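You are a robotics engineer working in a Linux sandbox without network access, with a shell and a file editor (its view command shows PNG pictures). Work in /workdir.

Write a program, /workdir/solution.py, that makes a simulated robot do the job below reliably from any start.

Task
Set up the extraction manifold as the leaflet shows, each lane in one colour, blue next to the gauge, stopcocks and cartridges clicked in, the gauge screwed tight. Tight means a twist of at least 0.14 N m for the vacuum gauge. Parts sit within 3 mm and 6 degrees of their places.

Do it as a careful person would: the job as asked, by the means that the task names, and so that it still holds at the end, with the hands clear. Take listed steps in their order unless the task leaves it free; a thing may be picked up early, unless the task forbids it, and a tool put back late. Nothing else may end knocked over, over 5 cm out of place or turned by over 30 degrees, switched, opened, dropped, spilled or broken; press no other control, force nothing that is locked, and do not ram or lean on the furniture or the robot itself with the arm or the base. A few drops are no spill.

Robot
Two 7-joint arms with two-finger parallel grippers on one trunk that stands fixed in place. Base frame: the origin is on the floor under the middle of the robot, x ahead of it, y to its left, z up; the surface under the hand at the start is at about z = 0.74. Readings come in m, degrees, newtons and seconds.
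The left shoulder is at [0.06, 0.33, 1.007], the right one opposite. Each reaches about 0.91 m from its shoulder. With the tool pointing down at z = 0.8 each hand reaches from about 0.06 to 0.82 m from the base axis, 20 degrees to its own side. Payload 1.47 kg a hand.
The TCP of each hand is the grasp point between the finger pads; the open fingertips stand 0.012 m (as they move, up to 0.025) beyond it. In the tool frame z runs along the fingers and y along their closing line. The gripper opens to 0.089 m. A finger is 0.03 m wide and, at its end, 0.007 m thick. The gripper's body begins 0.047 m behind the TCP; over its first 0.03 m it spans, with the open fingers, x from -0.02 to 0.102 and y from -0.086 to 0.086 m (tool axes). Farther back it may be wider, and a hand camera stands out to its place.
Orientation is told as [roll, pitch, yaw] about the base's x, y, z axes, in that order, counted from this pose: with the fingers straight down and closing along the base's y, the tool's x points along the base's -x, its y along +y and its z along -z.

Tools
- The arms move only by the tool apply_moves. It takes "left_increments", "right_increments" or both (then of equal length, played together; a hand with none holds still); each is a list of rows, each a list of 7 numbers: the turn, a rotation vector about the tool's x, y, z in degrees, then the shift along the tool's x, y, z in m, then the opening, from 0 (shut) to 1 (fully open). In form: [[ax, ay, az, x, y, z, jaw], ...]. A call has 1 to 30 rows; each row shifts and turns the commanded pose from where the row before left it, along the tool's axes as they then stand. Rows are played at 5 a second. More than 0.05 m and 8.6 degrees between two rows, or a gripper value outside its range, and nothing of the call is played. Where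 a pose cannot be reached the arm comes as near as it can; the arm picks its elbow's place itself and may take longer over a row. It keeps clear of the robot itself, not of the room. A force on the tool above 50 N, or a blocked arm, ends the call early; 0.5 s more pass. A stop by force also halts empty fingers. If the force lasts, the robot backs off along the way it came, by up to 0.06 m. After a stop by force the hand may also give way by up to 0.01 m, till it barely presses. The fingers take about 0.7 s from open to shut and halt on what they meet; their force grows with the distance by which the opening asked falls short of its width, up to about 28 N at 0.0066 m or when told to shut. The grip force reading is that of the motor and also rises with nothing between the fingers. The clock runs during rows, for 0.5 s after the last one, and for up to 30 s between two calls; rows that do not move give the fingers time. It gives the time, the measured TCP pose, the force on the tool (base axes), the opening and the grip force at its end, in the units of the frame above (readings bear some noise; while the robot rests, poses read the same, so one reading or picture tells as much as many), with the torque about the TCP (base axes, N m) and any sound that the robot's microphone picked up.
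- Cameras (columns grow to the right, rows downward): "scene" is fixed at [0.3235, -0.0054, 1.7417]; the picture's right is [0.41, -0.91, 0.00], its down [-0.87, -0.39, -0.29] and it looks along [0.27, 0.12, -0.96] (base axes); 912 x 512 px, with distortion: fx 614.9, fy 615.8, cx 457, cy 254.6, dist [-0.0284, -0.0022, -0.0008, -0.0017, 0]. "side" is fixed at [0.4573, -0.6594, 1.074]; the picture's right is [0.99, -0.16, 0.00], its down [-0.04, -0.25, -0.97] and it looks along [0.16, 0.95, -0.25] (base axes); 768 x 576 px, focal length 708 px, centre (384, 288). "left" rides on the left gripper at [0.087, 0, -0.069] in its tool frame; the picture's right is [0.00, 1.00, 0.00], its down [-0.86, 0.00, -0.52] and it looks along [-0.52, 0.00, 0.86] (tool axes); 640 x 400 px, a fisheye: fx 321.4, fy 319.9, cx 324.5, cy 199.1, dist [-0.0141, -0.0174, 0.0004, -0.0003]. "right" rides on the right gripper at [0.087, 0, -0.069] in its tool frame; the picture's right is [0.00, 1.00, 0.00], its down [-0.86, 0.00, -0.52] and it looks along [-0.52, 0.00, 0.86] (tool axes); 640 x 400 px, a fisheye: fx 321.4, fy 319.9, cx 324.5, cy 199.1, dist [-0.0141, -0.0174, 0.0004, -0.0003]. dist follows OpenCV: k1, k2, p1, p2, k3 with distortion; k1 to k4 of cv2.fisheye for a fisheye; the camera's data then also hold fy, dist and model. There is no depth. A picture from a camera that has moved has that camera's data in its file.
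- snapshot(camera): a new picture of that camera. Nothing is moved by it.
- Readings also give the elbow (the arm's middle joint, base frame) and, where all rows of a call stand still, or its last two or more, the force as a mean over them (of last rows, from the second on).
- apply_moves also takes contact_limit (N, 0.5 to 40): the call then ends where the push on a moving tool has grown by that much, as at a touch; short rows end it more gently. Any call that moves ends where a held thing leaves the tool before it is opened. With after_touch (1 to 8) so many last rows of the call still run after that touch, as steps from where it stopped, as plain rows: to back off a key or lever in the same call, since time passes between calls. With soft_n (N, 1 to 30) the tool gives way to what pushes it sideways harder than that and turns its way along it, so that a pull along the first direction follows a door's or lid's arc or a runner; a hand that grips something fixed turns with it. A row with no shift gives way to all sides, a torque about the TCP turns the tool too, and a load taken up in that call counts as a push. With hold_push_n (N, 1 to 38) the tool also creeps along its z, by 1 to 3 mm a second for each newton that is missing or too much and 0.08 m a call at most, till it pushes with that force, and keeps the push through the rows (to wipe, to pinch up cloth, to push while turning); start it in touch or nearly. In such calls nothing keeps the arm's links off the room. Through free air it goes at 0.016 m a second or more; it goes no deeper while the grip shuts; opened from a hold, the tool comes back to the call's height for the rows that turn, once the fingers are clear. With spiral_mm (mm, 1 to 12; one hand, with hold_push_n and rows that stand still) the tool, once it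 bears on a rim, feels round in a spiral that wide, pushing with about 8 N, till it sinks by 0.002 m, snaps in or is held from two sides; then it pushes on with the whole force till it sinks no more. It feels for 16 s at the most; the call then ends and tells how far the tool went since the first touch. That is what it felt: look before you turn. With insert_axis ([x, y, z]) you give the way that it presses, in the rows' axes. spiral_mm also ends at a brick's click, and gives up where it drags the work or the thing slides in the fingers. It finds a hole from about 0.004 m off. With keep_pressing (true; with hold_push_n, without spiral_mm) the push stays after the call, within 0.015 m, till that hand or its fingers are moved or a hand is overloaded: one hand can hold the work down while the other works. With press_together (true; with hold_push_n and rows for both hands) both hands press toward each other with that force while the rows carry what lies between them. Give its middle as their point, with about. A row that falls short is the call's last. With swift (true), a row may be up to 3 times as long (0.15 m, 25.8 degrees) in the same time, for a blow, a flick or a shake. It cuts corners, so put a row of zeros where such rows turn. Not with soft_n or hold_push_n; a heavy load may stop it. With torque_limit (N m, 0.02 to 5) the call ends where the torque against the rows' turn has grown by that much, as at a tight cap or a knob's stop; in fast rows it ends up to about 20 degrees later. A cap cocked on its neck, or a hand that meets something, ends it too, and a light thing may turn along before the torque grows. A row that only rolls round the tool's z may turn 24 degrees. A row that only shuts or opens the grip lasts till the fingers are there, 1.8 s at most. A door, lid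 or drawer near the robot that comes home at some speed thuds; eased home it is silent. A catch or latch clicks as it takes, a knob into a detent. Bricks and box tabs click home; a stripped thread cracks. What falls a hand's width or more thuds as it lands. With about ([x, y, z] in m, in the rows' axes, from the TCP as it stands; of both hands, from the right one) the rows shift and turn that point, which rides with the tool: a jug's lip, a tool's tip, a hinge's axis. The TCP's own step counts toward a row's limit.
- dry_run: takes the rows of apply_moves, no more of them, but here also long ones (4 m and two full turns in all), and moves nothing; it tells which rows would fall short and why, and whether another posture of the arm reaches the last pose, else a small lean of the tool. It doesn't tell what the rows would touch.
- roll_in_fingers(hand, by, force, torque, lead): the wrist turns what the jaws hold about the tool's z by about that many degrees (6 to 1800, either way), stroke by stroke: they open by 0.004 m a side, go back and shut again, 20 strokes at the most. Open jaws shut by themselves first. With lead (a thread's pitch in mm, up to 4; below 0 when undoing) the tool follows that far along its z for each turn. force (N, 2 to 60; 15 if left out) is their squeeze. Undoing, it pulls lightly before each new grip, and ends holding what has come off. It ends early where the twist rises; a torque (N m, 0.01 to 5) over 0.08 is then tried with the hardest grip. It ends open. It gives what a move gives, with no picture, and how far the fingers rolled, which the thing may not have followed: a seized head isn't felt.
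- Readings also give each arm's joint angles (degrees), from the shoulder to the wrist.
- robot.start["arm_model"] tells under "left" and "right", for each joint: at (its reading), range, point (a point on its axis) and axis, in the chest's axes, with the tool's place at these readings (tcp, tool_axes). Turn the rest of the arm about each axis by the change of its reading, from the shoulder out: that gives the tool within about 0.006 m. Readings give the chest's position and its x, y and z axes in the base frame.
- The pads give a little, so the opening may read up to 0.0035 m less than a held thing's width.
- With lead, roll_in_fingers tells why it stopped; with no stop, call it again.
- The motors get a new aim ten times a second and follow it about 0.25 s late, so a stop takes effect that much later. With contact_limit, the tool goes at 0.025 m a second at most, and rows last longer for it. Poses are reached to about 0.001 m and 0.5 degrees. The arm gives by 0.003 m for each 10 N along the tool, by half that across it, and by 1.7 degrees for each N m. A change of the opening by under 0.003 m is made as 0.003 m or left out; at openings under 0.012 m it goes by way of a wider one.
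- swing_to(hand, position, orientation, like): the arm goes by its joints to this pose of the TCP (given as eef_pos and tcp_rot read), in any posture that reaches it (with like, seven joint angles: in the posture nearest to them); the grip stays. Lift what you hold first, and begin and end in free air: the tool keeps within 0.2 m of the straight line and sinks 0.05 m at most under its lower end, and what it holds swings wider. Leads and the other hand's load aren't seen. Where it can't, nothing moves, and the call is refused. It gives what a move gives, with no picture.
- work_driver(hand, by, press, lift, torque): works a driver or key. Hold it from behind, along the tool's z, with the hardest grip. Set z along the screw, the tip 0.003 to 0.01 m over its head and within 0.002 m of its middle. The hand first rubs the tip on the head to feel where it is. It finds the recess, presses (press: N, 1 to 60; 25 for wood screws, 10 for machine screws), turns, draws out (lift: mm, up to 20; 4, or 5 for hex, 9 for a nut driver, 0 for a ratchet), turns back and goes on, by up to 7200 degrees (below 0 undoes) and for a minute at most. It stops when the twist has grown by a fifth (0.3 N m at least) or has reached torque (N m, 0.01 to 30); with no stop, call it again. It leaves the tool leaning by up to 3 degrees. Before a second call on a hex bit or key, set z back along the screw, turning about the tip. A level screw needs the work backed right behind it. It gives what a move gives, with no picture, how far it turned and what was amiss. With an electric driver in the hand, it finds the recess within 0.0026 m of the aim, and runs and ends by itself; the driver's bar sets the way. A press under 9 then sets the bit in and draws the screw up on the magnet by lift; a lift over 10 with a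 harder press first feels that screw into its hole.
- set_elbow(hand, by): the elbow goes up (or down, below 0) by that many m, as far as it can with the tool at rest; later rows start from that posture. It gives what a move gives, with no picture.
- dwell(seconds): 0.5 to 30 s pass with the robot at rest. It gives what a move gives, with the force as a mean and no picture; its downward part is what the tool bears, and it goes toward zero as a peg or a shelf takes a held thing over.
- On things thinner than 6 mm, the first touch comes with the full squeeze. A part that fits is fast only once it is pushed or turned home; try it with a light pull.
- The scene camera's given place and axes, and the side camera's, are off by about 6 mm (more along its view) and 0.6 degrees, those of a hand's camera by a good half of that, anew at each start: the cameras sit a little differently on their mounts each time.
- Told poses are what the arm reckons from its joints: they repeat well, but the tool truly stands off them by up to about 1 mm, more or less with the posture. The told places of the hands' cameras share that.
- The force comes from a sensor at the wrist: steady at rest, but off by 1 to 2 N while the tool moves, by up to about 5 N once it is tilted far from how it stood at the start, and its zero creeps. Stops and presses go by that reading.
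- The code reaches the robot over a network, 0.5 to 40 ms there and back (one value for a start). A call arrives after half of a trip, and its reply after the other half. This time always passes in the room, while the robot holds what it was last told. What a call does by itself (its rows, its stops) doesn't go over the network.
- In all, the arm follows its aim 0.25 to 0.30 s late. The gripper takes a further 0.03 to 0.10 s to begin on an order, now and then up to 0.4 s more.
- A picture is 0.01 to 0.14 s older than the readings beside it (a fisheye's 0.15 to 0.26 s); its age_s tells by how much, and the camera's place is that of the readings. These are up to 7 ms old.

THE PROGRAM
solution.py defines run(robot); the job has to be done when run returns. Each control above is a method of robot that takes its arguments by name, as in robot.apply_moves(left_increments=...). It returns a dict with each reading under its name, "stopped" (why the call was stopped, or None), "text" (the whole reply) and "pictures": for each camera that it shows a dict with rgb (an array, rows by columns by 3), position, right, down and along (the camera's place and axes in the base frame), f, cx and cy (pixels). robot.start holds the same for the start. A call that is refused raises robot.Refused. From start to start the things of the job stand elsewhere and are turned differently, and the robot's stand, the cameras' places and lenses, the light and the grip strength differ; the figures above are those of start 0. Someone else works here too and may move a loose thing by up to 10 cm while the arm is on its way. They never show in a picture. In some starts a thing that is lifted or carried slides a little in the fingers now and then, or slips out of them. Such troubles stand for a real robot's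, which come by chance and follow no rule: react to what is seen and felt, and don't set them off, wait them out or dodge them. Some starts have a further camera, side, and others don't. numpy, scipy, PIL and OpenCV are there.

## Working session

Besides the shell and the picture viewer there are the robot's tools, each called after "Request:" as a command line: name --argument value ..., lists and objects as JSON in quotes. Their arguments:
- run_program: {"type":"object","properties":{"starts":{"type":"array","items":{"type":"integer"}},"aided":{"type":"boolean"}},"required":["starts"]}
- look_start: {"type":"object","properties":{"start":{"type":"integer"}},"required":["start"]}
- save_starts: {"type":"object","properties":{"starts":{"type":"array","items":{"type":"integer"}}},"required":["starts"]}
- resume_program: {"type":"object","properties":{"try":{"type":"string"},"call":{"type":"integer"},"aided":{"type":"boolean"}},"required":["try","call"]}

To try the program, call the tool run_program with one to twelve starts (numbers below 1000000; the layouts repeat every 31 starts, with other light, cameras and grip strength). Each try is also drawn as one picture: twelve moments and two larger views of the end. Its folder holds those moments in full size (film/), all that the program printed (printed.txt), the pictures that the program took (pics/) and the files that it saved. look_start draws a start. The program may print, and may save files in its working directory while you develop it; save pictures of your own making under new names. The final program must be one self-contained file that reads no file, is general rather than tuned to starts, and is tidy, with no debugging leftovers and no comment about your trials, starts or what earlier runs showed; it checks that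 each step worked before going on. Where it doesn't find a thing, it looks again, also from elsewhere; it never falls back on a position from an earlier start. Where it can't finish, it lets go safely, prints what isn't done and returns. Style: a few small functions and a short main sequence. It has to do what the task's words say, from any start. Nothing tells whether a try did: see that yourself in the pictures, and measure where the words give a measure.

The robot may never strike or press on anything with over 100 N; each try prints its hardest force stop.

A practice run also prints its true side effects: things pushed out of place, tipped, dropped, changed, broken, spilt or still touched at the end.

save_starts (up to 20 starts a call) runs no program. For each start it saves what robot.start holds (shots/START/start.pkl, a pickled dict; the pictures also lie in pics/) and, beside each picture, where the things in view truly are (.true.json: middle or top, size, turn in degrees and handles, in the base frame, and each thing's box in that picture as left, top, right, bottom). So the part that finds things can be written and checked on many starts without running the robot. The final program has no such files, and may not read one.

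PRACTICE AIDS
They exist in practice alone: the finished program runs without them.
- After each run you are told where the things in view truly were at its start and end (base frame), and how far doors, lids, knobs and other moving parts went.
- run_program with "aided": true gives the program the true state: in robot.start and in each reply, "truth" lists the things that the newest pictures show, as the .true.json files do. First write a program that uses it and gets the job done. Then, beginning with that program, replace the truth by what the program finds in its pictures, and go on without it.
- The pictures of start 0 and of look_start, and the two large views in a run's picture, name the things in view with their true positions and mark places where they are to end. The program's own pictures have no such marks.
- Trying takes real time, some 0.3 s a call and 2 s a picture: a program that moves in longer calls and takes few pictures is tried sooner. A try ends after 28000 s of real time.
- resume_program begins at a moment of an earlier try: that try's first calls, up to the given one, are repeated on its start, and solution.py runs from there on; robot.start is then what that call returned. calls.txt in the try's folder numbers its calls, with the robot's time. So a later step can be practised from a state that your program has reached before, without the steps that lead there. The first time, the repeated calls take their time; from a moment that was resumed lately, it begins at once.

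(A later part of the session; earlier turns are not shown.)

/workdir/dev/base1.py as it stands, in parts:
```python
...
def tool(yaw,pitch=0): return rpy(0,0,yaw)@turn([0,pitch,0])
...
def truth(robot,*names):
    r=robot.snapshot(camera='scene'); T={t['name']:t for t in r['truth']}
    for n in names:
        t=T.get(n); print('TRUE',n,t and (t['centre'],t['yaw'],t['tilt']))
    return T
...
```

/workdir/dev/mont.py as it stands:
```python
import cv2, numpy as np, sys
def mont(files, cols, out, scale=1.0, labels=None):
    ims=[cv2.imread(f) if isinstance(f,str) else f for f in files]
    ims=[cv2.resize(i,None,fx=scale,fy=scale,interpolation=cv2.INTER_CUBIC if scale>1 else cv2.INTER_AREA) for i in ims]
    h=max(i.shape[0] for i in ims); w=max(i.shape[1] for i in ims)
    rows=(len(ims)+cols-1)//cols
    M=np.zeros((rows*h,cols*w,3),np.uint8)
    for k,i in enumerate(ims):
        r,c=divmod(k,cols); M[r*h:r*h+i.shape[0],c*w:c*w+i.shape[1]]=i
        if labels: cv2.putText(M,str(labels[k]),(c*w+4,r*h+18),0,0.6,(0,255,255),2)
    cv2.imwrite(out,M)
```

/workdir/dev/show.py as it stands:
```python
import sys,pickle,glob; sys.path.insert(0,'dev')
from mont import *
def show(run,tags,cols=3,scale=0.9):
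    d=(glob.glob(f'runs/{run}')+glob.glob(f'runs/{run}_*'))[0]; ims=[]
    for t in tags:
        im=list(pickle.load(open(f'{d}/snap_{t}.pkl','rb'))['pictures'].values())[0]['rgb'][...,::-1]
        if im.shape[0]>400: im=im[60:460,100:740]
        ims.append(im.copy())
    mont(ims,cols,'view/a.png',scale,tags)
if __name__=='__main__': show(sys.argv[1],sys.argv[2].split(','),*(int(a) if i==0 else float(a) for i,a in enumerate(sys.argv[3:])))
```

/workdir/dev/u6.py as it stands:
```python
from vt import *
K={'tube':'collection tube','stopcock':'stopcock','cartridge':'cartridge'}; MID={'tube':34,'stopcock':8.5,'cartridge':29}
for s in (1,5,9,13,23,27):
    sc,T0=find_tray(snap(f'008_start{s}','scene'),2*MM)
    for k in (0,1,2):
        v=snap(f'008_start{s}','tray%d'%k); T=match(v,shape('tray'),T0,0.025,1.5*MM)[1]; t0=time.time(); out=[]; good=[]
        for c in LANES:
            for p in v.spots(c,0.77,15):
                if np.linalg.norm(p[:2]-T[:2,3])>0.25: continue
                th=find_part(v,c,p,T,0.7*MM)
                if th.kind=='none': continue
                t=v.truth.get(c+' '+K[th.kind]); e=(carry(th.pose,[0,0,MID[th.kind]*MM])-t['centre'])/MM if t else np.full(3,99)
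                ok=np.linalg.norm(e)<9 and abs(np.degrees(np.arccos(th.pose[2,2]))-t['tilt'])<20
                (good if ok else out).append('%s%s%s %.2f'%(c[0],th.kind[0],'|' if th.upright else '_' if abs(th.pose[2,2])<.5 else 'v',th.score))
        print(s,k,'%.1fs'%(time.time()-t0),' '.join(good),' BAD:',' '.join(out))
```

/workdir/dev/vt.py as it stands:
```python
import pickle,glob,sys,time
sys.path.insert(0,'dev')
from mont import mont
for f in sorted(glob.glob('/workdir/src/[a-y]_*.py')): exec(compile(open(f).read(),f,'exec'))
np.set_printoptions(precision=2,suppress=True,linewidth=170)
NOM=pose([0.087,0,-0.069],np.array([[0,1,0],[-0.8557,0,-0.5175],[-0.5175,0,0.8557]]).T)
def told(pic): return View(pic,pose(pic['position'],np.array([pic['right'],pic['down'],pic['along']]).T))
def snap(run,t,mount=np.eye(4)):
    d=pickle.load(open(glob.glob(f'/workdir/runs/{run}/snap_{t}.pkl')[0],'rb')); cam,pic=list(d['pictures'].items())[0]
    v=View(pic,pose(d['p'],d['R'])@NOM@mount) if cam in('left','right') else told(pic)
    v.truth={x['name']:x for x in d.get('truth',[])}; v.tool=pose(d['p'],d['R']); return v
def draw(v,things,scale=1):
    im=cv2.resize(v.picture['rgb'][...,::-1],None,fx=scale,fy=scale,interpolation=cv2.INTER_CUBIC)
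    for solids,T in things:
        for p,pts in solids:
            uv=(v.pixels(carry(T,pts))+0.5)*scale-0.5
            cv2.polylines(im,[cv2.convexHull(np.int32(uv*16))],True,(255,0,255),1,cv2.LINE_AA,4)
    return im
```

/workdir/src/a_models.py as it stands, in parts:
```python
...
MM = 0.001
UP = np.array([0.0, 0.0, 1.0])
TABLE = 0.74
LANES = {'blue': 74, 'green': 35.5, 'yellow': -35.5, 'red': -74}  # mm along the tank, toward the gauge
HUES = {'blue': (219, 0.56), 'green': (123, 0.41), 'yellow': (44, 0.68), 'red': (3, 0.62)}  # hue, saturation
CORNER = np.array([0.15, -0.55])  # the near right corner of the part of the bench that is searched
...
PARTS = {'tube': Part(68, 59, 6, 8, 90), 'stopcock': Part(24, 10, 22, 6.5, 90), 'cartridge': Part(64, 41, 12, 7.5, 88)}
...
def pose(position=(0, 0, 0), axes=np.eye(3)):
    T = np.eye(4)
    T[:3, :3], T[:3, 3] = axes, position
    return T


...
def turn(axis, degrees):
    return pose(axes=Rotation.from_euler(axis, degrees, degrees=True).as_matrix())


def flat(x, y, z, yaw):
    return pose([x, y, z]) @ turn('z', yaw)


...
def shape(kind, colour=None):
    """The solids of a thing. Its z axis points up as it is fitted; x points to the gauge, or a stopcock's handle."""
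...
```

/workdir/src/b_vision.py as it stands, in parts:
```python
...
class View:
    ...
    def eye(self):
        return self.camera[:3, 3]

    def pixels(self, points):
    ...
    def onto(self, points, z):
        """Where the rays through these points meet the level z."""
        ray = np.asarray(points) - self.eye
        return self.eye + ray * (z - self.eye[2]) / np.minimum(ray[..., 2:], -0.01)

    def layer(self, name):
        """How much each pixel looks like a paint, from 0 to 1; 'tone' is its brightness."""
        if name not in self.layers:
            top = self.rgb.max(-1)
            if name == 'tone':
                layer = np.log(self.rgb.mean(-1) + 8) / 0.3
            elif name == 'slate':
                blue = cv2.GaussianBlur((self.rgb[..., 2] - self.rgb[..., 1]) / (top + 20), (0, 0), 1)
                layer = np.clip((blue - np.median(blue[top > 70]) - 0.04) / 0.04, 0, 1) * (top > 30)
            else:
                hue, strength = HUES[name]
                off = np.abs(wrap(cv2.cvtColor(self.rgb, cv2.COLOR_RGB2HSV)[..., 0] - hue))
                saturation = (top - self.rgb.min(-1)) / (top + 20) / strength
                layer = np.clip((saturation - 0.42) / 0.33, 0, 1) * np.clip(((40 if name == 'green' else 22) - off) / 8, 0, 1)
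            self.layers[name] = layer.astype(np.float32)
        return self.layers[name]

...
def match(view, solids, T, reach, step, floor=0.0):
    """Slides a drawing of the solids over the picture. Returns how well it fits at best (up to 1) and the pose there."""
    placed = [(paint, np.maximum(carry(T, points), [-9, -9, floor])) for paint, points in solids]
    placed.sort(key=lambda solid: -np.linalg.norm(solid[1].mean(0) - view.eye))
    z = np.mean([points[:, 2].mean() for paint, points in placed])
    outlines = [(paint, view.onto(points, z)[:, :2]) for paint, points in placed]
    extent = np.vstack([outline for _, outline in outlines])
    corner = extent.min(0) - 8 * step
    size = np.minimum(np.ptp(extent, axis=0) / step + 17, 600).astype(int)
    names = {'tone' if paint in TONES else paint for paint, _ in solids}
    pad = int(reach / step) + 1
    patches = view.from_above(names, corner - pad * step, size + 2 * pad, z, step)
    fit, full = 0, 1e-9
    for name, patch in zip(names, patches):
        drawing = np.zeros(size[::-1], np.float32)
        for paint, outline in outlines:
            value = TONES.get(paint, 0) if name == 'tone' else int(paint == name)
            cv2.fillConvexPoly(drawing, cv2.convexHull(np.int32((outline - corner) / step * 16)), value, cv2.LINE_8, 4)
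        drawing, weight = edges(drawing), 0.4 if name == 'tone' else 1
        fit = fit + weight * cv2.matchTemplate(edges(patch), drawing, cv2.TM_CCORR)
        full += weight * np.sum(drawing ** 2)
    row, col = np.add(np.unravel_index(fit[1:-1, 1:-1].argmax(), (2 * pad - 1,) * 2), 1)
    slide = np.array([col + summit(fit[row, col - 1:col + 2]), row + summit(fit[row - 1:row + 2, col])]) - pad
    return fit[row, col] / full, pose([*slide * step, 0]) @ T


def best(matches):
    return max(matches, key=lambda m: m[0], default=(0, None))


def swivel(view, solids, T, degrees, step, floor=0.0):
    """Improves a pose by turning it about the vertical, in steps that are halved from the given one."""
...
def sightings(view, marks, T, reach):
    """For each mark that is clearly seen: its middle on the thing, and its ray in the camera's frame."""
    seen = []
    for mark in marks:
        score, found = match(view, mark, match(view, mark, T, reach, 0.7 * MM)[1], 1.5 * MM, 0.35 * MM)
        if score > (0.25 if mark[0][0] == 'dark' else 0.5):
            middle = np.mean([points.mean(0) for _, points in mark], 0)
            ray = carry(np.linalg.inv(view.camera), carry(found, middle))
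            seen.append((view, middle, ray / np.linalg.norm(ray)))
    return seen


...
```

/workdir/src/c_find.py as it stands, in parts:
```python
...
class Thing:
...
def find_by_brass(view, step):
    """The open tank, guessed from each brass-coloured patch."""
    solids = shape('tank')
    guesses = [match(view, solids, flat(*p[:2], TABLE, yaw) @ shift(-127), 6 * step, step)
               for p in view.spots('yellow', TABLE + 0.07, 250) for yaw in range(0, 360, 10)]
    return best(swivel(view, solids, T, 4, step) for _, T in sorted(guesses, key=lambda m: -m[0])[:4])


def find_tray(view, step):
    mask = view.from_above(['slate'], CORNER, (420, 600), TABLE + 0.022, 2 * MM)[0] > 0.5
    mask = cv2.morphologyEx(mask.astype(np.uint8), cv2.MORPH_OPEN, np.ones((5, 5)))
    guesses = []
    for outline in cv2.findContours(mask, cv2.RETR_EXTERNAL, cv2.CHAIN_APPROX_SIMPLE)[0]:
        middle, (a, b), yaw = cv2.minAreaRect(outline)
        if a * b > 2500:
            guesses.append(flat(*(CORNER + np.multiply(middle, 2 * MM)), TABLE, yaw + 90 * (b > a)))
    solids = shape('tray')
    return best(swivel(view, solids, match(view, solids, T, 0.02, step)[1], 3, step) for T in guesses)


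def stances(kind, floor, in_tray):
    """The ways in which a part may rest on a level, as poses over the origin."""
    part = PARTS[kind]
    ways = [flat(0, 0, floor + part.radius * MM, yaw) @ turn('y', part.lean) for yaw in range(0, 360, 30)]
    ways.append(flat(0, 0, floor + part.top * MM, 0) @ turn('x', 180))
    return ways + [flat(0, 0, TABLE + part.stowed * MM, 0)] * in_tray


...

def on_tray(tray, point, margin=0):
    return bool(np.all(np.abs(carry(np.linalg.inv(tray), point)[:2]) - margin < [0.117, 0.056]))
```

```bash
cd /workdir; python3 - <<'E'
s=open('/workdir/src/a_models.py').read()
s=s.replace("{'blue': (219, 0.56), 'green': (123, 0.41), 'yellow': (44, 0.68), 'red': (3, 0.62)}","{'blue': (225, 0.53), 'green': (126, 0.35), 'yellow': (41, 0.63), 'red': (0, 0.57)}")
open('/workdir/src/a_models.py','w').write(s)
s=open('/workdir/src/b_vision.py').read()
old=s[s.index("                blue = cv2"):s.index("            else:\n                hue, str")]
s=s.replace(old,"""                blue = cv2.GaussianBlur(self.rgb @ np.float32([-0.7, -0.3, 1]) / (top + 20), (0, 0), 1)
                layer = np.clip((blue - 0.025) / 0.035, 0, 1) * (top > 30)
""")
s=s.replace("np.clip((saturation - 0.42) / 0.33, 0, 1) * np.clip(((40 if name == 'green' else 22) - off) / 8, 0, 1)","np.clip((saturation - 0.3) / 0.35, 0, 1) * np.clip(((40 if name == 'green' else 22) - off) / 8, 0, 1)")
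s=s.replace("    return fit[row, col] / full, pose([*slide * step, 0]) @ T","    return Match(fit[row, col] / full, pose([*slide * step, 0]) @ T, fit[row, col] / np.sqrt(full) * step / (view.eye[2] - z))")
s=s.replace("default=(0, None))","default=Match(0, None, 0))").replace("TONES = ","Match = namedtuple('Match', 'score pose weight')\nTONES = ")
open('/workdir/src/b_vision.py','w').write(s)
s=open('/workdir/src/c_find.py').read()
old=s[s.index("def stances"):s.index("def on_tray")]
new='''def stances(kind, over_tray):
    """The ways in which a part may rest, each as: its pose over the origin, the level below it, how likely it is."""
    part = PARTS[kind]
    if over_tray:
        yield flat(0, 0, TABLE + part.stowed * MM, 0), TRAY_TOP, 1
    for floor in [TABLE, TRAY_TOP][:1 + over_tray]:
        odds = (1 if floor == TABLE else 0.85) * (0.85 if kind == 'tube' else 1)
        for yaw in range(0, 360, 30):
            yield flat(0, 0, floor + part.radius * MM, yaw) @ turn('y', part.lean), floor, odds
        if kind == 'cartridge':
            yield flat(0, 0, floor + part.top * MM, 0) @ turn('x', 180), floor, 0.9 * odds


def find_part(view, colour, spot, tray, step):
    """The part and the stance that explain a coloured patch best."""
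    guesses = []
    for kind in PARTS:
        for stance, floor, odds in stances(kind, on_tray(tray, view.onto(spot, TRAY_TOP + 0.02), 0.03)):
            middle = Thing(kind, colour, stance).middle
            found = match(view, shape(kind, colour), pose(view.onto(spot, middle[2]) - middle) @ stance, 10 * MM, 1.5 * step, floor)
            if on_tray(tray, Thing(kind, colour, found.pose).middle) == (floor > TABLE):
                guesses.append((found.weight * odds, kind, found.pose, floor, odds))
    finer = []
    for _, kind, T, floor, odds in sorted(guesses, key=lambda guess: -guess[0])[:4]:
        solids = shape(kind, colour)
        found = swivel(view, solids, T, 10, step, floor) if abs(T[2, 2]) < 0.9 else match(view, solids, T, 3 * step, step, floor)
        finer.append((found.weight * odds, Thing(kind, colour, found.pose, found.score * odds)))
    return max(finer, key=lambda guess: guess[0])[1]


'''
s=s.replace(old,new).replace("TABLE + 0.022","TRAY_TOP").replace("for _, T in sorted(guesses, key=lambda m: -m[0])[:4])","for _, T, _ in sorted(guesses, key=lambda m: -m[0])[:4])")
open('/workdir/src/c_find.py','w').write(s)
s=open('/workdir/src/a_models.py').read()
s=s.replace("TABLE = 0.74\n","TABLE, TRAY_TOP = 0.74, 0.762\n"); open('/workdir/src/a_models.py','w').write(s)
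s=open('/workdir/src/b_vision.py').read()
s=s.replace("score, found = match(view, mark, match","score, found, _ = match(view, mark, match"); open('/workdir/src/b_vision.py','w').write(s)
E
sed -i 's/sc,T0=find_tray/sc,T0,_=find_tray/; s/if np.linalg.norm(p\[:2\]-T\[:2,3\])>0.25: continue/if np.linalg.norm(p[:2]-T[:2,3])>0.25 or np.linalg.norm(p[:2]-v.truth.get("manifold tank",{"centre":[0,0]})["centre"][:2])<0.125 and c=="yellow": continue/' dev/u6.py; python3 dev/u6.py
```

```text
1 0 2.5s bc_ 0.80 bs_ 0.77 gc_ 0.73 gt| 0.62 gs| 0.59 yt| 0.75 yt| 0.75 yc| 0.85 yc| 0.85 ys| 0.61 rt| 0.68 rs| 0.82  BAD: bs_ 0.35 gc_ 0.19 yt_ 0.37
1 1 2.7s bc_ 0.78 bt| 0.83 bs_ 0.79 gt| 0.66 gs| 0.76 yt| 0.49 yc| 0.90 ys| 0.80 rt| 0.83 rc| 0.92 rs| 0.88  BAD: gs_ 0.58 gt_ 0.28
1 2 3.7s bc_ 0.79 bt| 0.72 bs_ 0.54 gc_ 0.68 gt| 0.52 yt| 0.77 yc| 0.81 yc| 0.74 ys| 0.79 rt| 0.81 rc| 0.75 rs| 0.69  BAD: bc_ 0.27 gt_ 0.46 gs_ 0.29 gs_ 0.29 yc_ 0.09 yt_ 0.36
5 0 3.0s bc_ 0.51 bs| 0.69 gc_ 0.77 gt| 0.61 gs| 0.54 yc| 0.80 yc| 0.80 ys| 0.63 rt| 0.63 rc| 0.91 rs| 0.75  BAD: rs_ 0.38
5 1 3.5s bt| 0.83 bs| 0.83 gc_ 0.68 gt| 0.70 gs| 0.82 yt| 0.31 yc| 0.88 yc| 0.88 ys| 0.76 rt| 0.85 rc| 0.92 rc| 0.91 rs| 0.86  BAD: bc_ 0.42 rs_ 0.44
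5 2 3.1s bc_ 0.61 bt| 0.69 bs| 0.72 gc_ 0.74 gt| 0.59 gs| 0.40 yt| 0.72 yc| 0.73 ys| 0.71 rt| 0.75 rc| 0.70 rs| 0.62  BAD: yc_ 0.14 rs_ 0.47
9 0 2.3s bs| 0.66 gt| 0.35 gs| 0.54 yt| 0.73 yt| 0.73 yc| 0.75 ys_ 0.85 rc_ 0.61 rt| 0.49  BAD: gs_ 0.61
9 1 2.8s bt| 0.67 bs| 0.68 gt| 0.50 gs| 0.74 yt| 0.20 yc| 0.86 ys_ 0.92 rc_ 0.58 rt| 0.75  BAD: gs_ 0.58 yc_ 0.10
9 2 2.3s bt| 0.52 gc_ 0.77 gt| 0.49 yt| 0.75 yc| 0.79 ys_ 0.86 rc_ 0.78 rt| 0.67  BAD: bs_ 0.79 gt_ 0.38
13 0 2.8s bc_ 0.74 bt| 0.47 bt| 0.47 bs_ 0.64 gt| 0.63 gs| 0.60 yc_ 0.79 ys_ 0.89 rc_ 0.82 rt| 0.73 rs| 0.88  BAD: 
13 1 2.5s bc_ 0.70 bt| 0.87 bs_ 0.73 gt| 0.67 gc| 0.87 gs| 0.80 yc_ 0.76 ys_ 0.90 rc_ 0.59 rt| 0.79 rs| 0.87  BAD: 
13 2 2.9s bc_ 0.80 bt| 0.70 bs_ 0.43 gt| 0.59 gs| 0.66 yc_ 0.87 yt| 0.77 ys_ 0.72 rc_ 0.83 rt| 0.76 rs| 0.72  BAD: yt_ 0.37
23 0 2.3s bs_ 0.76 gt| 0.51 gs_ 0.73 yc| 0.82 yc| 0.82 rt| 0.69 rc| 0.79 rs_ 0.76  BAD: bc_ 0.21 gt_ 0.24 yt| 0.25 yt| 0.25
23 1 3.0s bt| 0.64 bs_ 0.67 gt| 0.56 gc| 0.69 gs_ 0.75 yt| 0.26 yc| 0.81 ys_ 0.26 rt| 0.67 rc| 0.89 rs_ 0.79  BAD: bc_ 0.31 gt_ 0.27
23 2 2.9s bt| 0.62 bs_ 0.71 gs_ 0.61 yc| 0.83 yt| 0.77 ys_ 0.56 yc| 0.84 rt| 0.75 rc| 0.71 rs_ 0.71  BAD: bc_ 0.23 gs| 0.59 gs_ 0.30 gs_ 0.30
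27 0 2.4s bc| 0.82 bs_ 0.74 gt| 0.61 gs| 0.53 yt| 0.77 yc| 0.82 yc| 0.82 ys_ 0.80 rt| 0.70 rs| 0.82  BAD: 
27 1 2.7s bt| 0.87 bc| 0.92 bs_ 0.77 gt| 0.71 gc| 0.85 gs| 0.90 yt| 0.51 yc| 0.96 ys_ 0.86 rt| 0.85 rc| 0.96 rs| 0.83  BAD: 
27 2 2.6s bt| 0.65 bc| 0.75 bs_ 0.75 gt| 0.71 gs| 0.35 yt| 0.80 yc| 0.77 ys_ 0.69 rt| 0.80 rc| 0.76  BAD: rs_ 0.61
```

```bash
cd /workdir; cat > dev/u9.py <<'E'
from vt import *
ims=[]
for run,t in (('010*','gs_a'),('010*','gs_c'),('010*','gs_d'),('010*','gs_f'),('009_start12','s2_a'),('009_start12','s2_c'),('009_start12','s2_d'),('009_start12','s2_f')):
    v=snap(run,t); w=told(v.picture); D=np.linalg.inv(v.camera)@w.camera
    c=[n for n,x in v.truth.items() if 'stopcock' in n and x['centre'][2]>0.85]
    print(t,D[:3,3]/MM,Rotation.from_matrix(D[:3,:3]).as_rotvec(degrees=True),v.tool[:3,3],[(n,v.truth[n]['yaw']) for n in c])
    u=v.pixels(np.array(v.truth[c[-1]]['centre'])) if c else (320,250); im=cv2.getRectSubPix(v.picture['rgb'],(130,130),tuple(map(float,u)))
    ims.append(cv2.resize(im[...,::-1],(390,390),interpolation=cv2.INTER_CUBIC))
mont(ims,4,'view/a.png')
E
python3 dev/u9.py
```

```text
gs_a [-0.42 -0.49  0.58] [ 0.03  0.01 -0.13] [ 0.68 -0.18  0.83] []
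gs_c [ 0.11 -0.65  0.48] [ 0.05  0.06 -0.08] [ 0.49 -0.06  0.91] [('green stopcock', -48.0)]
gs_d [ 0.15 -1.02  0.5 ] [-0.01 -0.01 -0.08] [ 0.49 -0.06  0.93] [('green stopcock', -49.0)]
gs_f [ 0.32 -0.29  0.82] [ 0.08  0.01 -0.11] [ 0.49 -0.06  0.94] [('green stopcock', -29.0)]
s2_a [0.3  0.32 0.96] [ 0.11 -0.07  0.06] [ 0.65 -0.14  0.83] []
s2_c [ 0.   -0.86  0.12] [ 0.02 -0.02  0.11] [0.45 0.16 0.91] [('blue stopcock', 99.0)]
s2_d [-0.01 -1.03  0.6 ] [-0.01 -0.02  0.11] [0.45 0.16 0.9 ] [('blue stopcock', 99.0)]
s2_f [-0.02 -0.81  0.72] [-0.    0.01  0.07] [0.45 0.16 0.94] [('blue stopcock', 99.0)]
```

View /workdir/view/a.png

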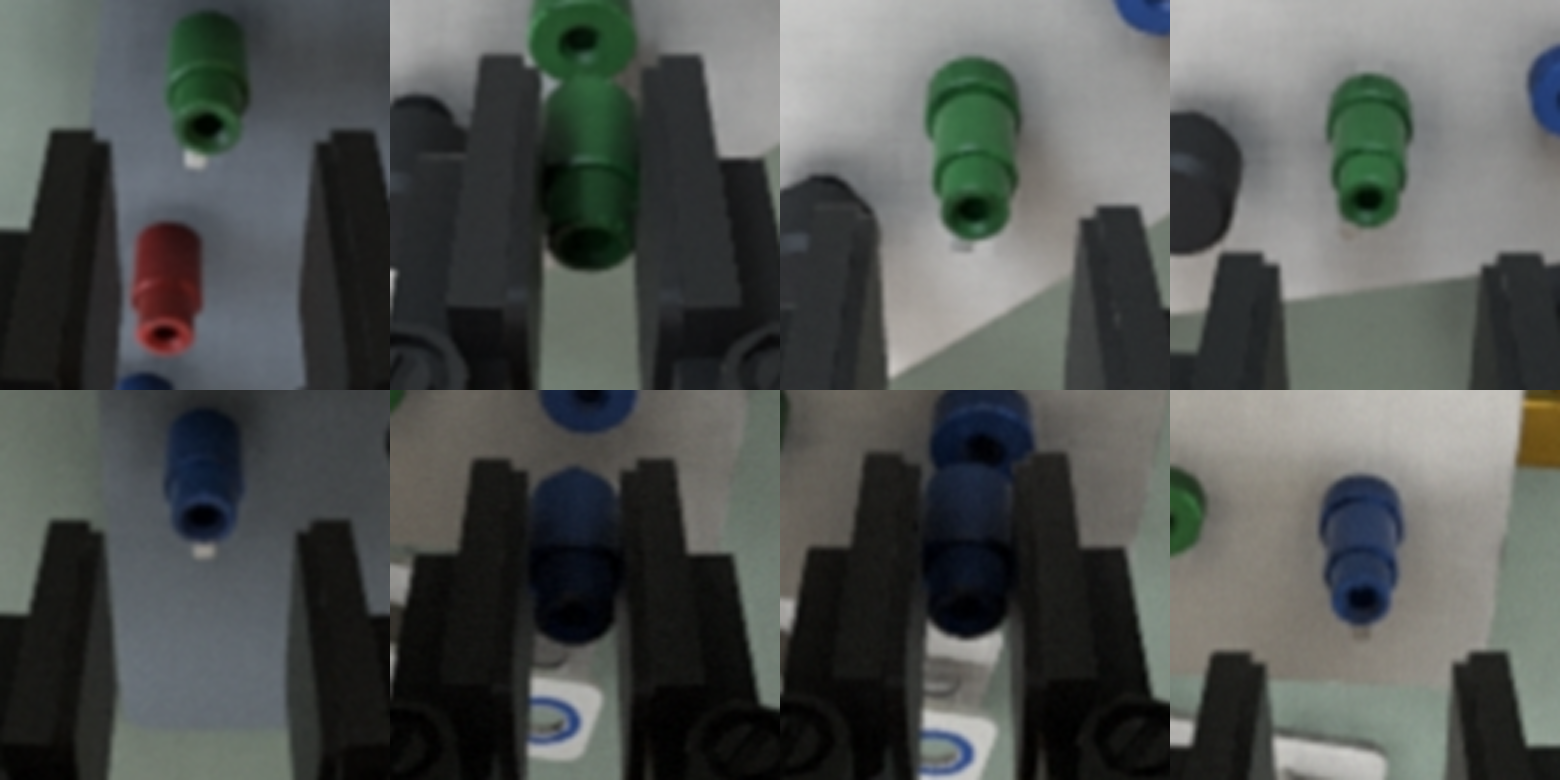

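```bash
cd /workdir; ls runs/005_start0 runs/006_start0 runs/007_start0 | grep -v film | tr '\n' ' '; cat dev/e4.py | head -50
```

```text
runs/005_start0: calls.txt pics printed.txt snap_a.pkl snap_b.pkl snap_c.pkl snap_t0.pkl snap_t1.pkl snap_t2.pkl snap_t3.pkl snap_t4.pkl snap_u0.pkl snap_u1.pkl snap_u2.pkl snap_u3.pkl solution.py  runs/006_start0: calls.txt pics printed.txt snap_gauge.pkl snap_gauges.pkl snap_lid.pkl snap_lids.pkl snap_tube_blue.pkl snap_tube_red.pkl snap_tube_yellow.pkl solution.py  runs/007_start0: calls.txt pics printed.txt snap_pre.pkl snap_stop.pkl snap_stops.pkl snap_top.pkl solution.py def run(robot):
    L, R = Arm(robot,'left'), Arm(robot,'right')
    tank=np.array([0.4595,0.1212,0]); u=heading(-45)
    R.move(tank+UP*0.93,tool(-180),still=3)
    tubes={'blue':(0.639,-0.083,0.074,0),'yellow':(0.593,-0.083,-0.0355,0.0015),'red':(0.685,-0.0825,-0.074,0.003)}
    for c,(x,y,s,err) in tubes.items():
        R.grip(0.026); R.over(np.array([x,y,0.87]),tool(-180),0.93); R.move([x,y,0.798+0.0255],contact_limit=5); print(c,R.grip(0)); R.say('grip')
        R.shift(UP*0.03,step=0.01); g=tank+s*u+err*heading(45)
        R.over(g+UP*0.90,tool(-225),0.93); R.play([[0]*6]*2); R.snap('tube_'+c)
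        R.move(g+UP*0.825,contact_limit=4); R.say('in')
        if R.p[2]>0.84:
            R.play([[0]*6]*2,hold_push_n=8,spiral_mm=4); R.say('spiral')
            R.move([*R.aim[0][:2],0.825],contact_limit=4); R.say('in')
        R.grip(0.026); R.shift(UP*0.08); truth(robot,c+' collection tube')
    R.grip(0.026); p=np.array([0.731,-0.082,0.798]); Rt=tool(-180,10); print(Rt[:,2])
    if Rt[0,2]<0: Rt=tool(-180,-10)
    R.over(p-0.0255*Rt[:,2]+UP*0.05,Rt,0.93); R.move(p-0.0255*Rt[:,2],contact_limit=5); print(R.grip(0)); R.shift(UP*0.03,step=0.01)
    Rt=turn([0,0,-45])@Rt; g=tank+0.0355*u-0.0255*Rt[:,2]
    R.over(g+UP*0.88,Rt,0.93); R.move(g+UP*0.80,contact_limit=4); R.say('in'); R.grip(0.026); R.shift(UP*0.08); truth(robot,'green collection tube')
    R.over(np.array([0.35,-0.3,0.95]),tool(-180),0.95)
    lid=np.array([0.6878,0.4676,0])
    L.grip(0.035); L.over(lid+UP*0.86,tool(118),0.95); L.move(lid+UP*(0.781+0.0255),contact_limit=5); print('knob',L.grip(0))
    L.shift(UP*0.02); L.play([[0]*6]*3); L.say('lid lifted')
    L.over(tank+UP*0.92,tool(45),0.93); L.play([[0]*6]*2); L.snap('lid'); L.snap('lids','side'); truth(robot,'manifold lid')
    L.move(tank+UP*0.86,contact_limit=5); L.say('in'); L.grip(0.035); L.shift(UP*0.05); truth(robot,'manifold lid','manifold tank'); L.over(np.array([0.35,0.45,1.0]),tool(135),0.95)
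    R.grip(0.06); p=np.array([0.543,-0.044,0]); R.over(p+UP*0.86,tool(-180),0.95); R.move(p+UP*0.805,contact_limit=5); print('gauge',R.grip(0)); R.shift(UP*0.03,step=0.01)
    g=tank+0.137*u; R.over(g+UP*0.91,tool(-225),0.93); R.play([[0]*6]*2); R.snap('gauge'); R.snap('gauges','side')
    R.move(g+UP*0.87,contact_limit=4); R.say('on'); truth(robot,'vacuum gauge')
```

```bash
cd /workdir; python3 dev/show.py 005_start0 b,c,u3,t4 2 1.0; cp view/a.png view/b.png; python3 dev/show.py 006_start0 tube_red,lid,gauge,tube_yellow 2 1.0; python3 -c "
import cv2,numpy as np
cv2.imwrite('view/a.png',np.vstack([cv2.imread('view/b.png')[:400],cv2.imread('view/a.png')]))"
```

```text
(no output)
```

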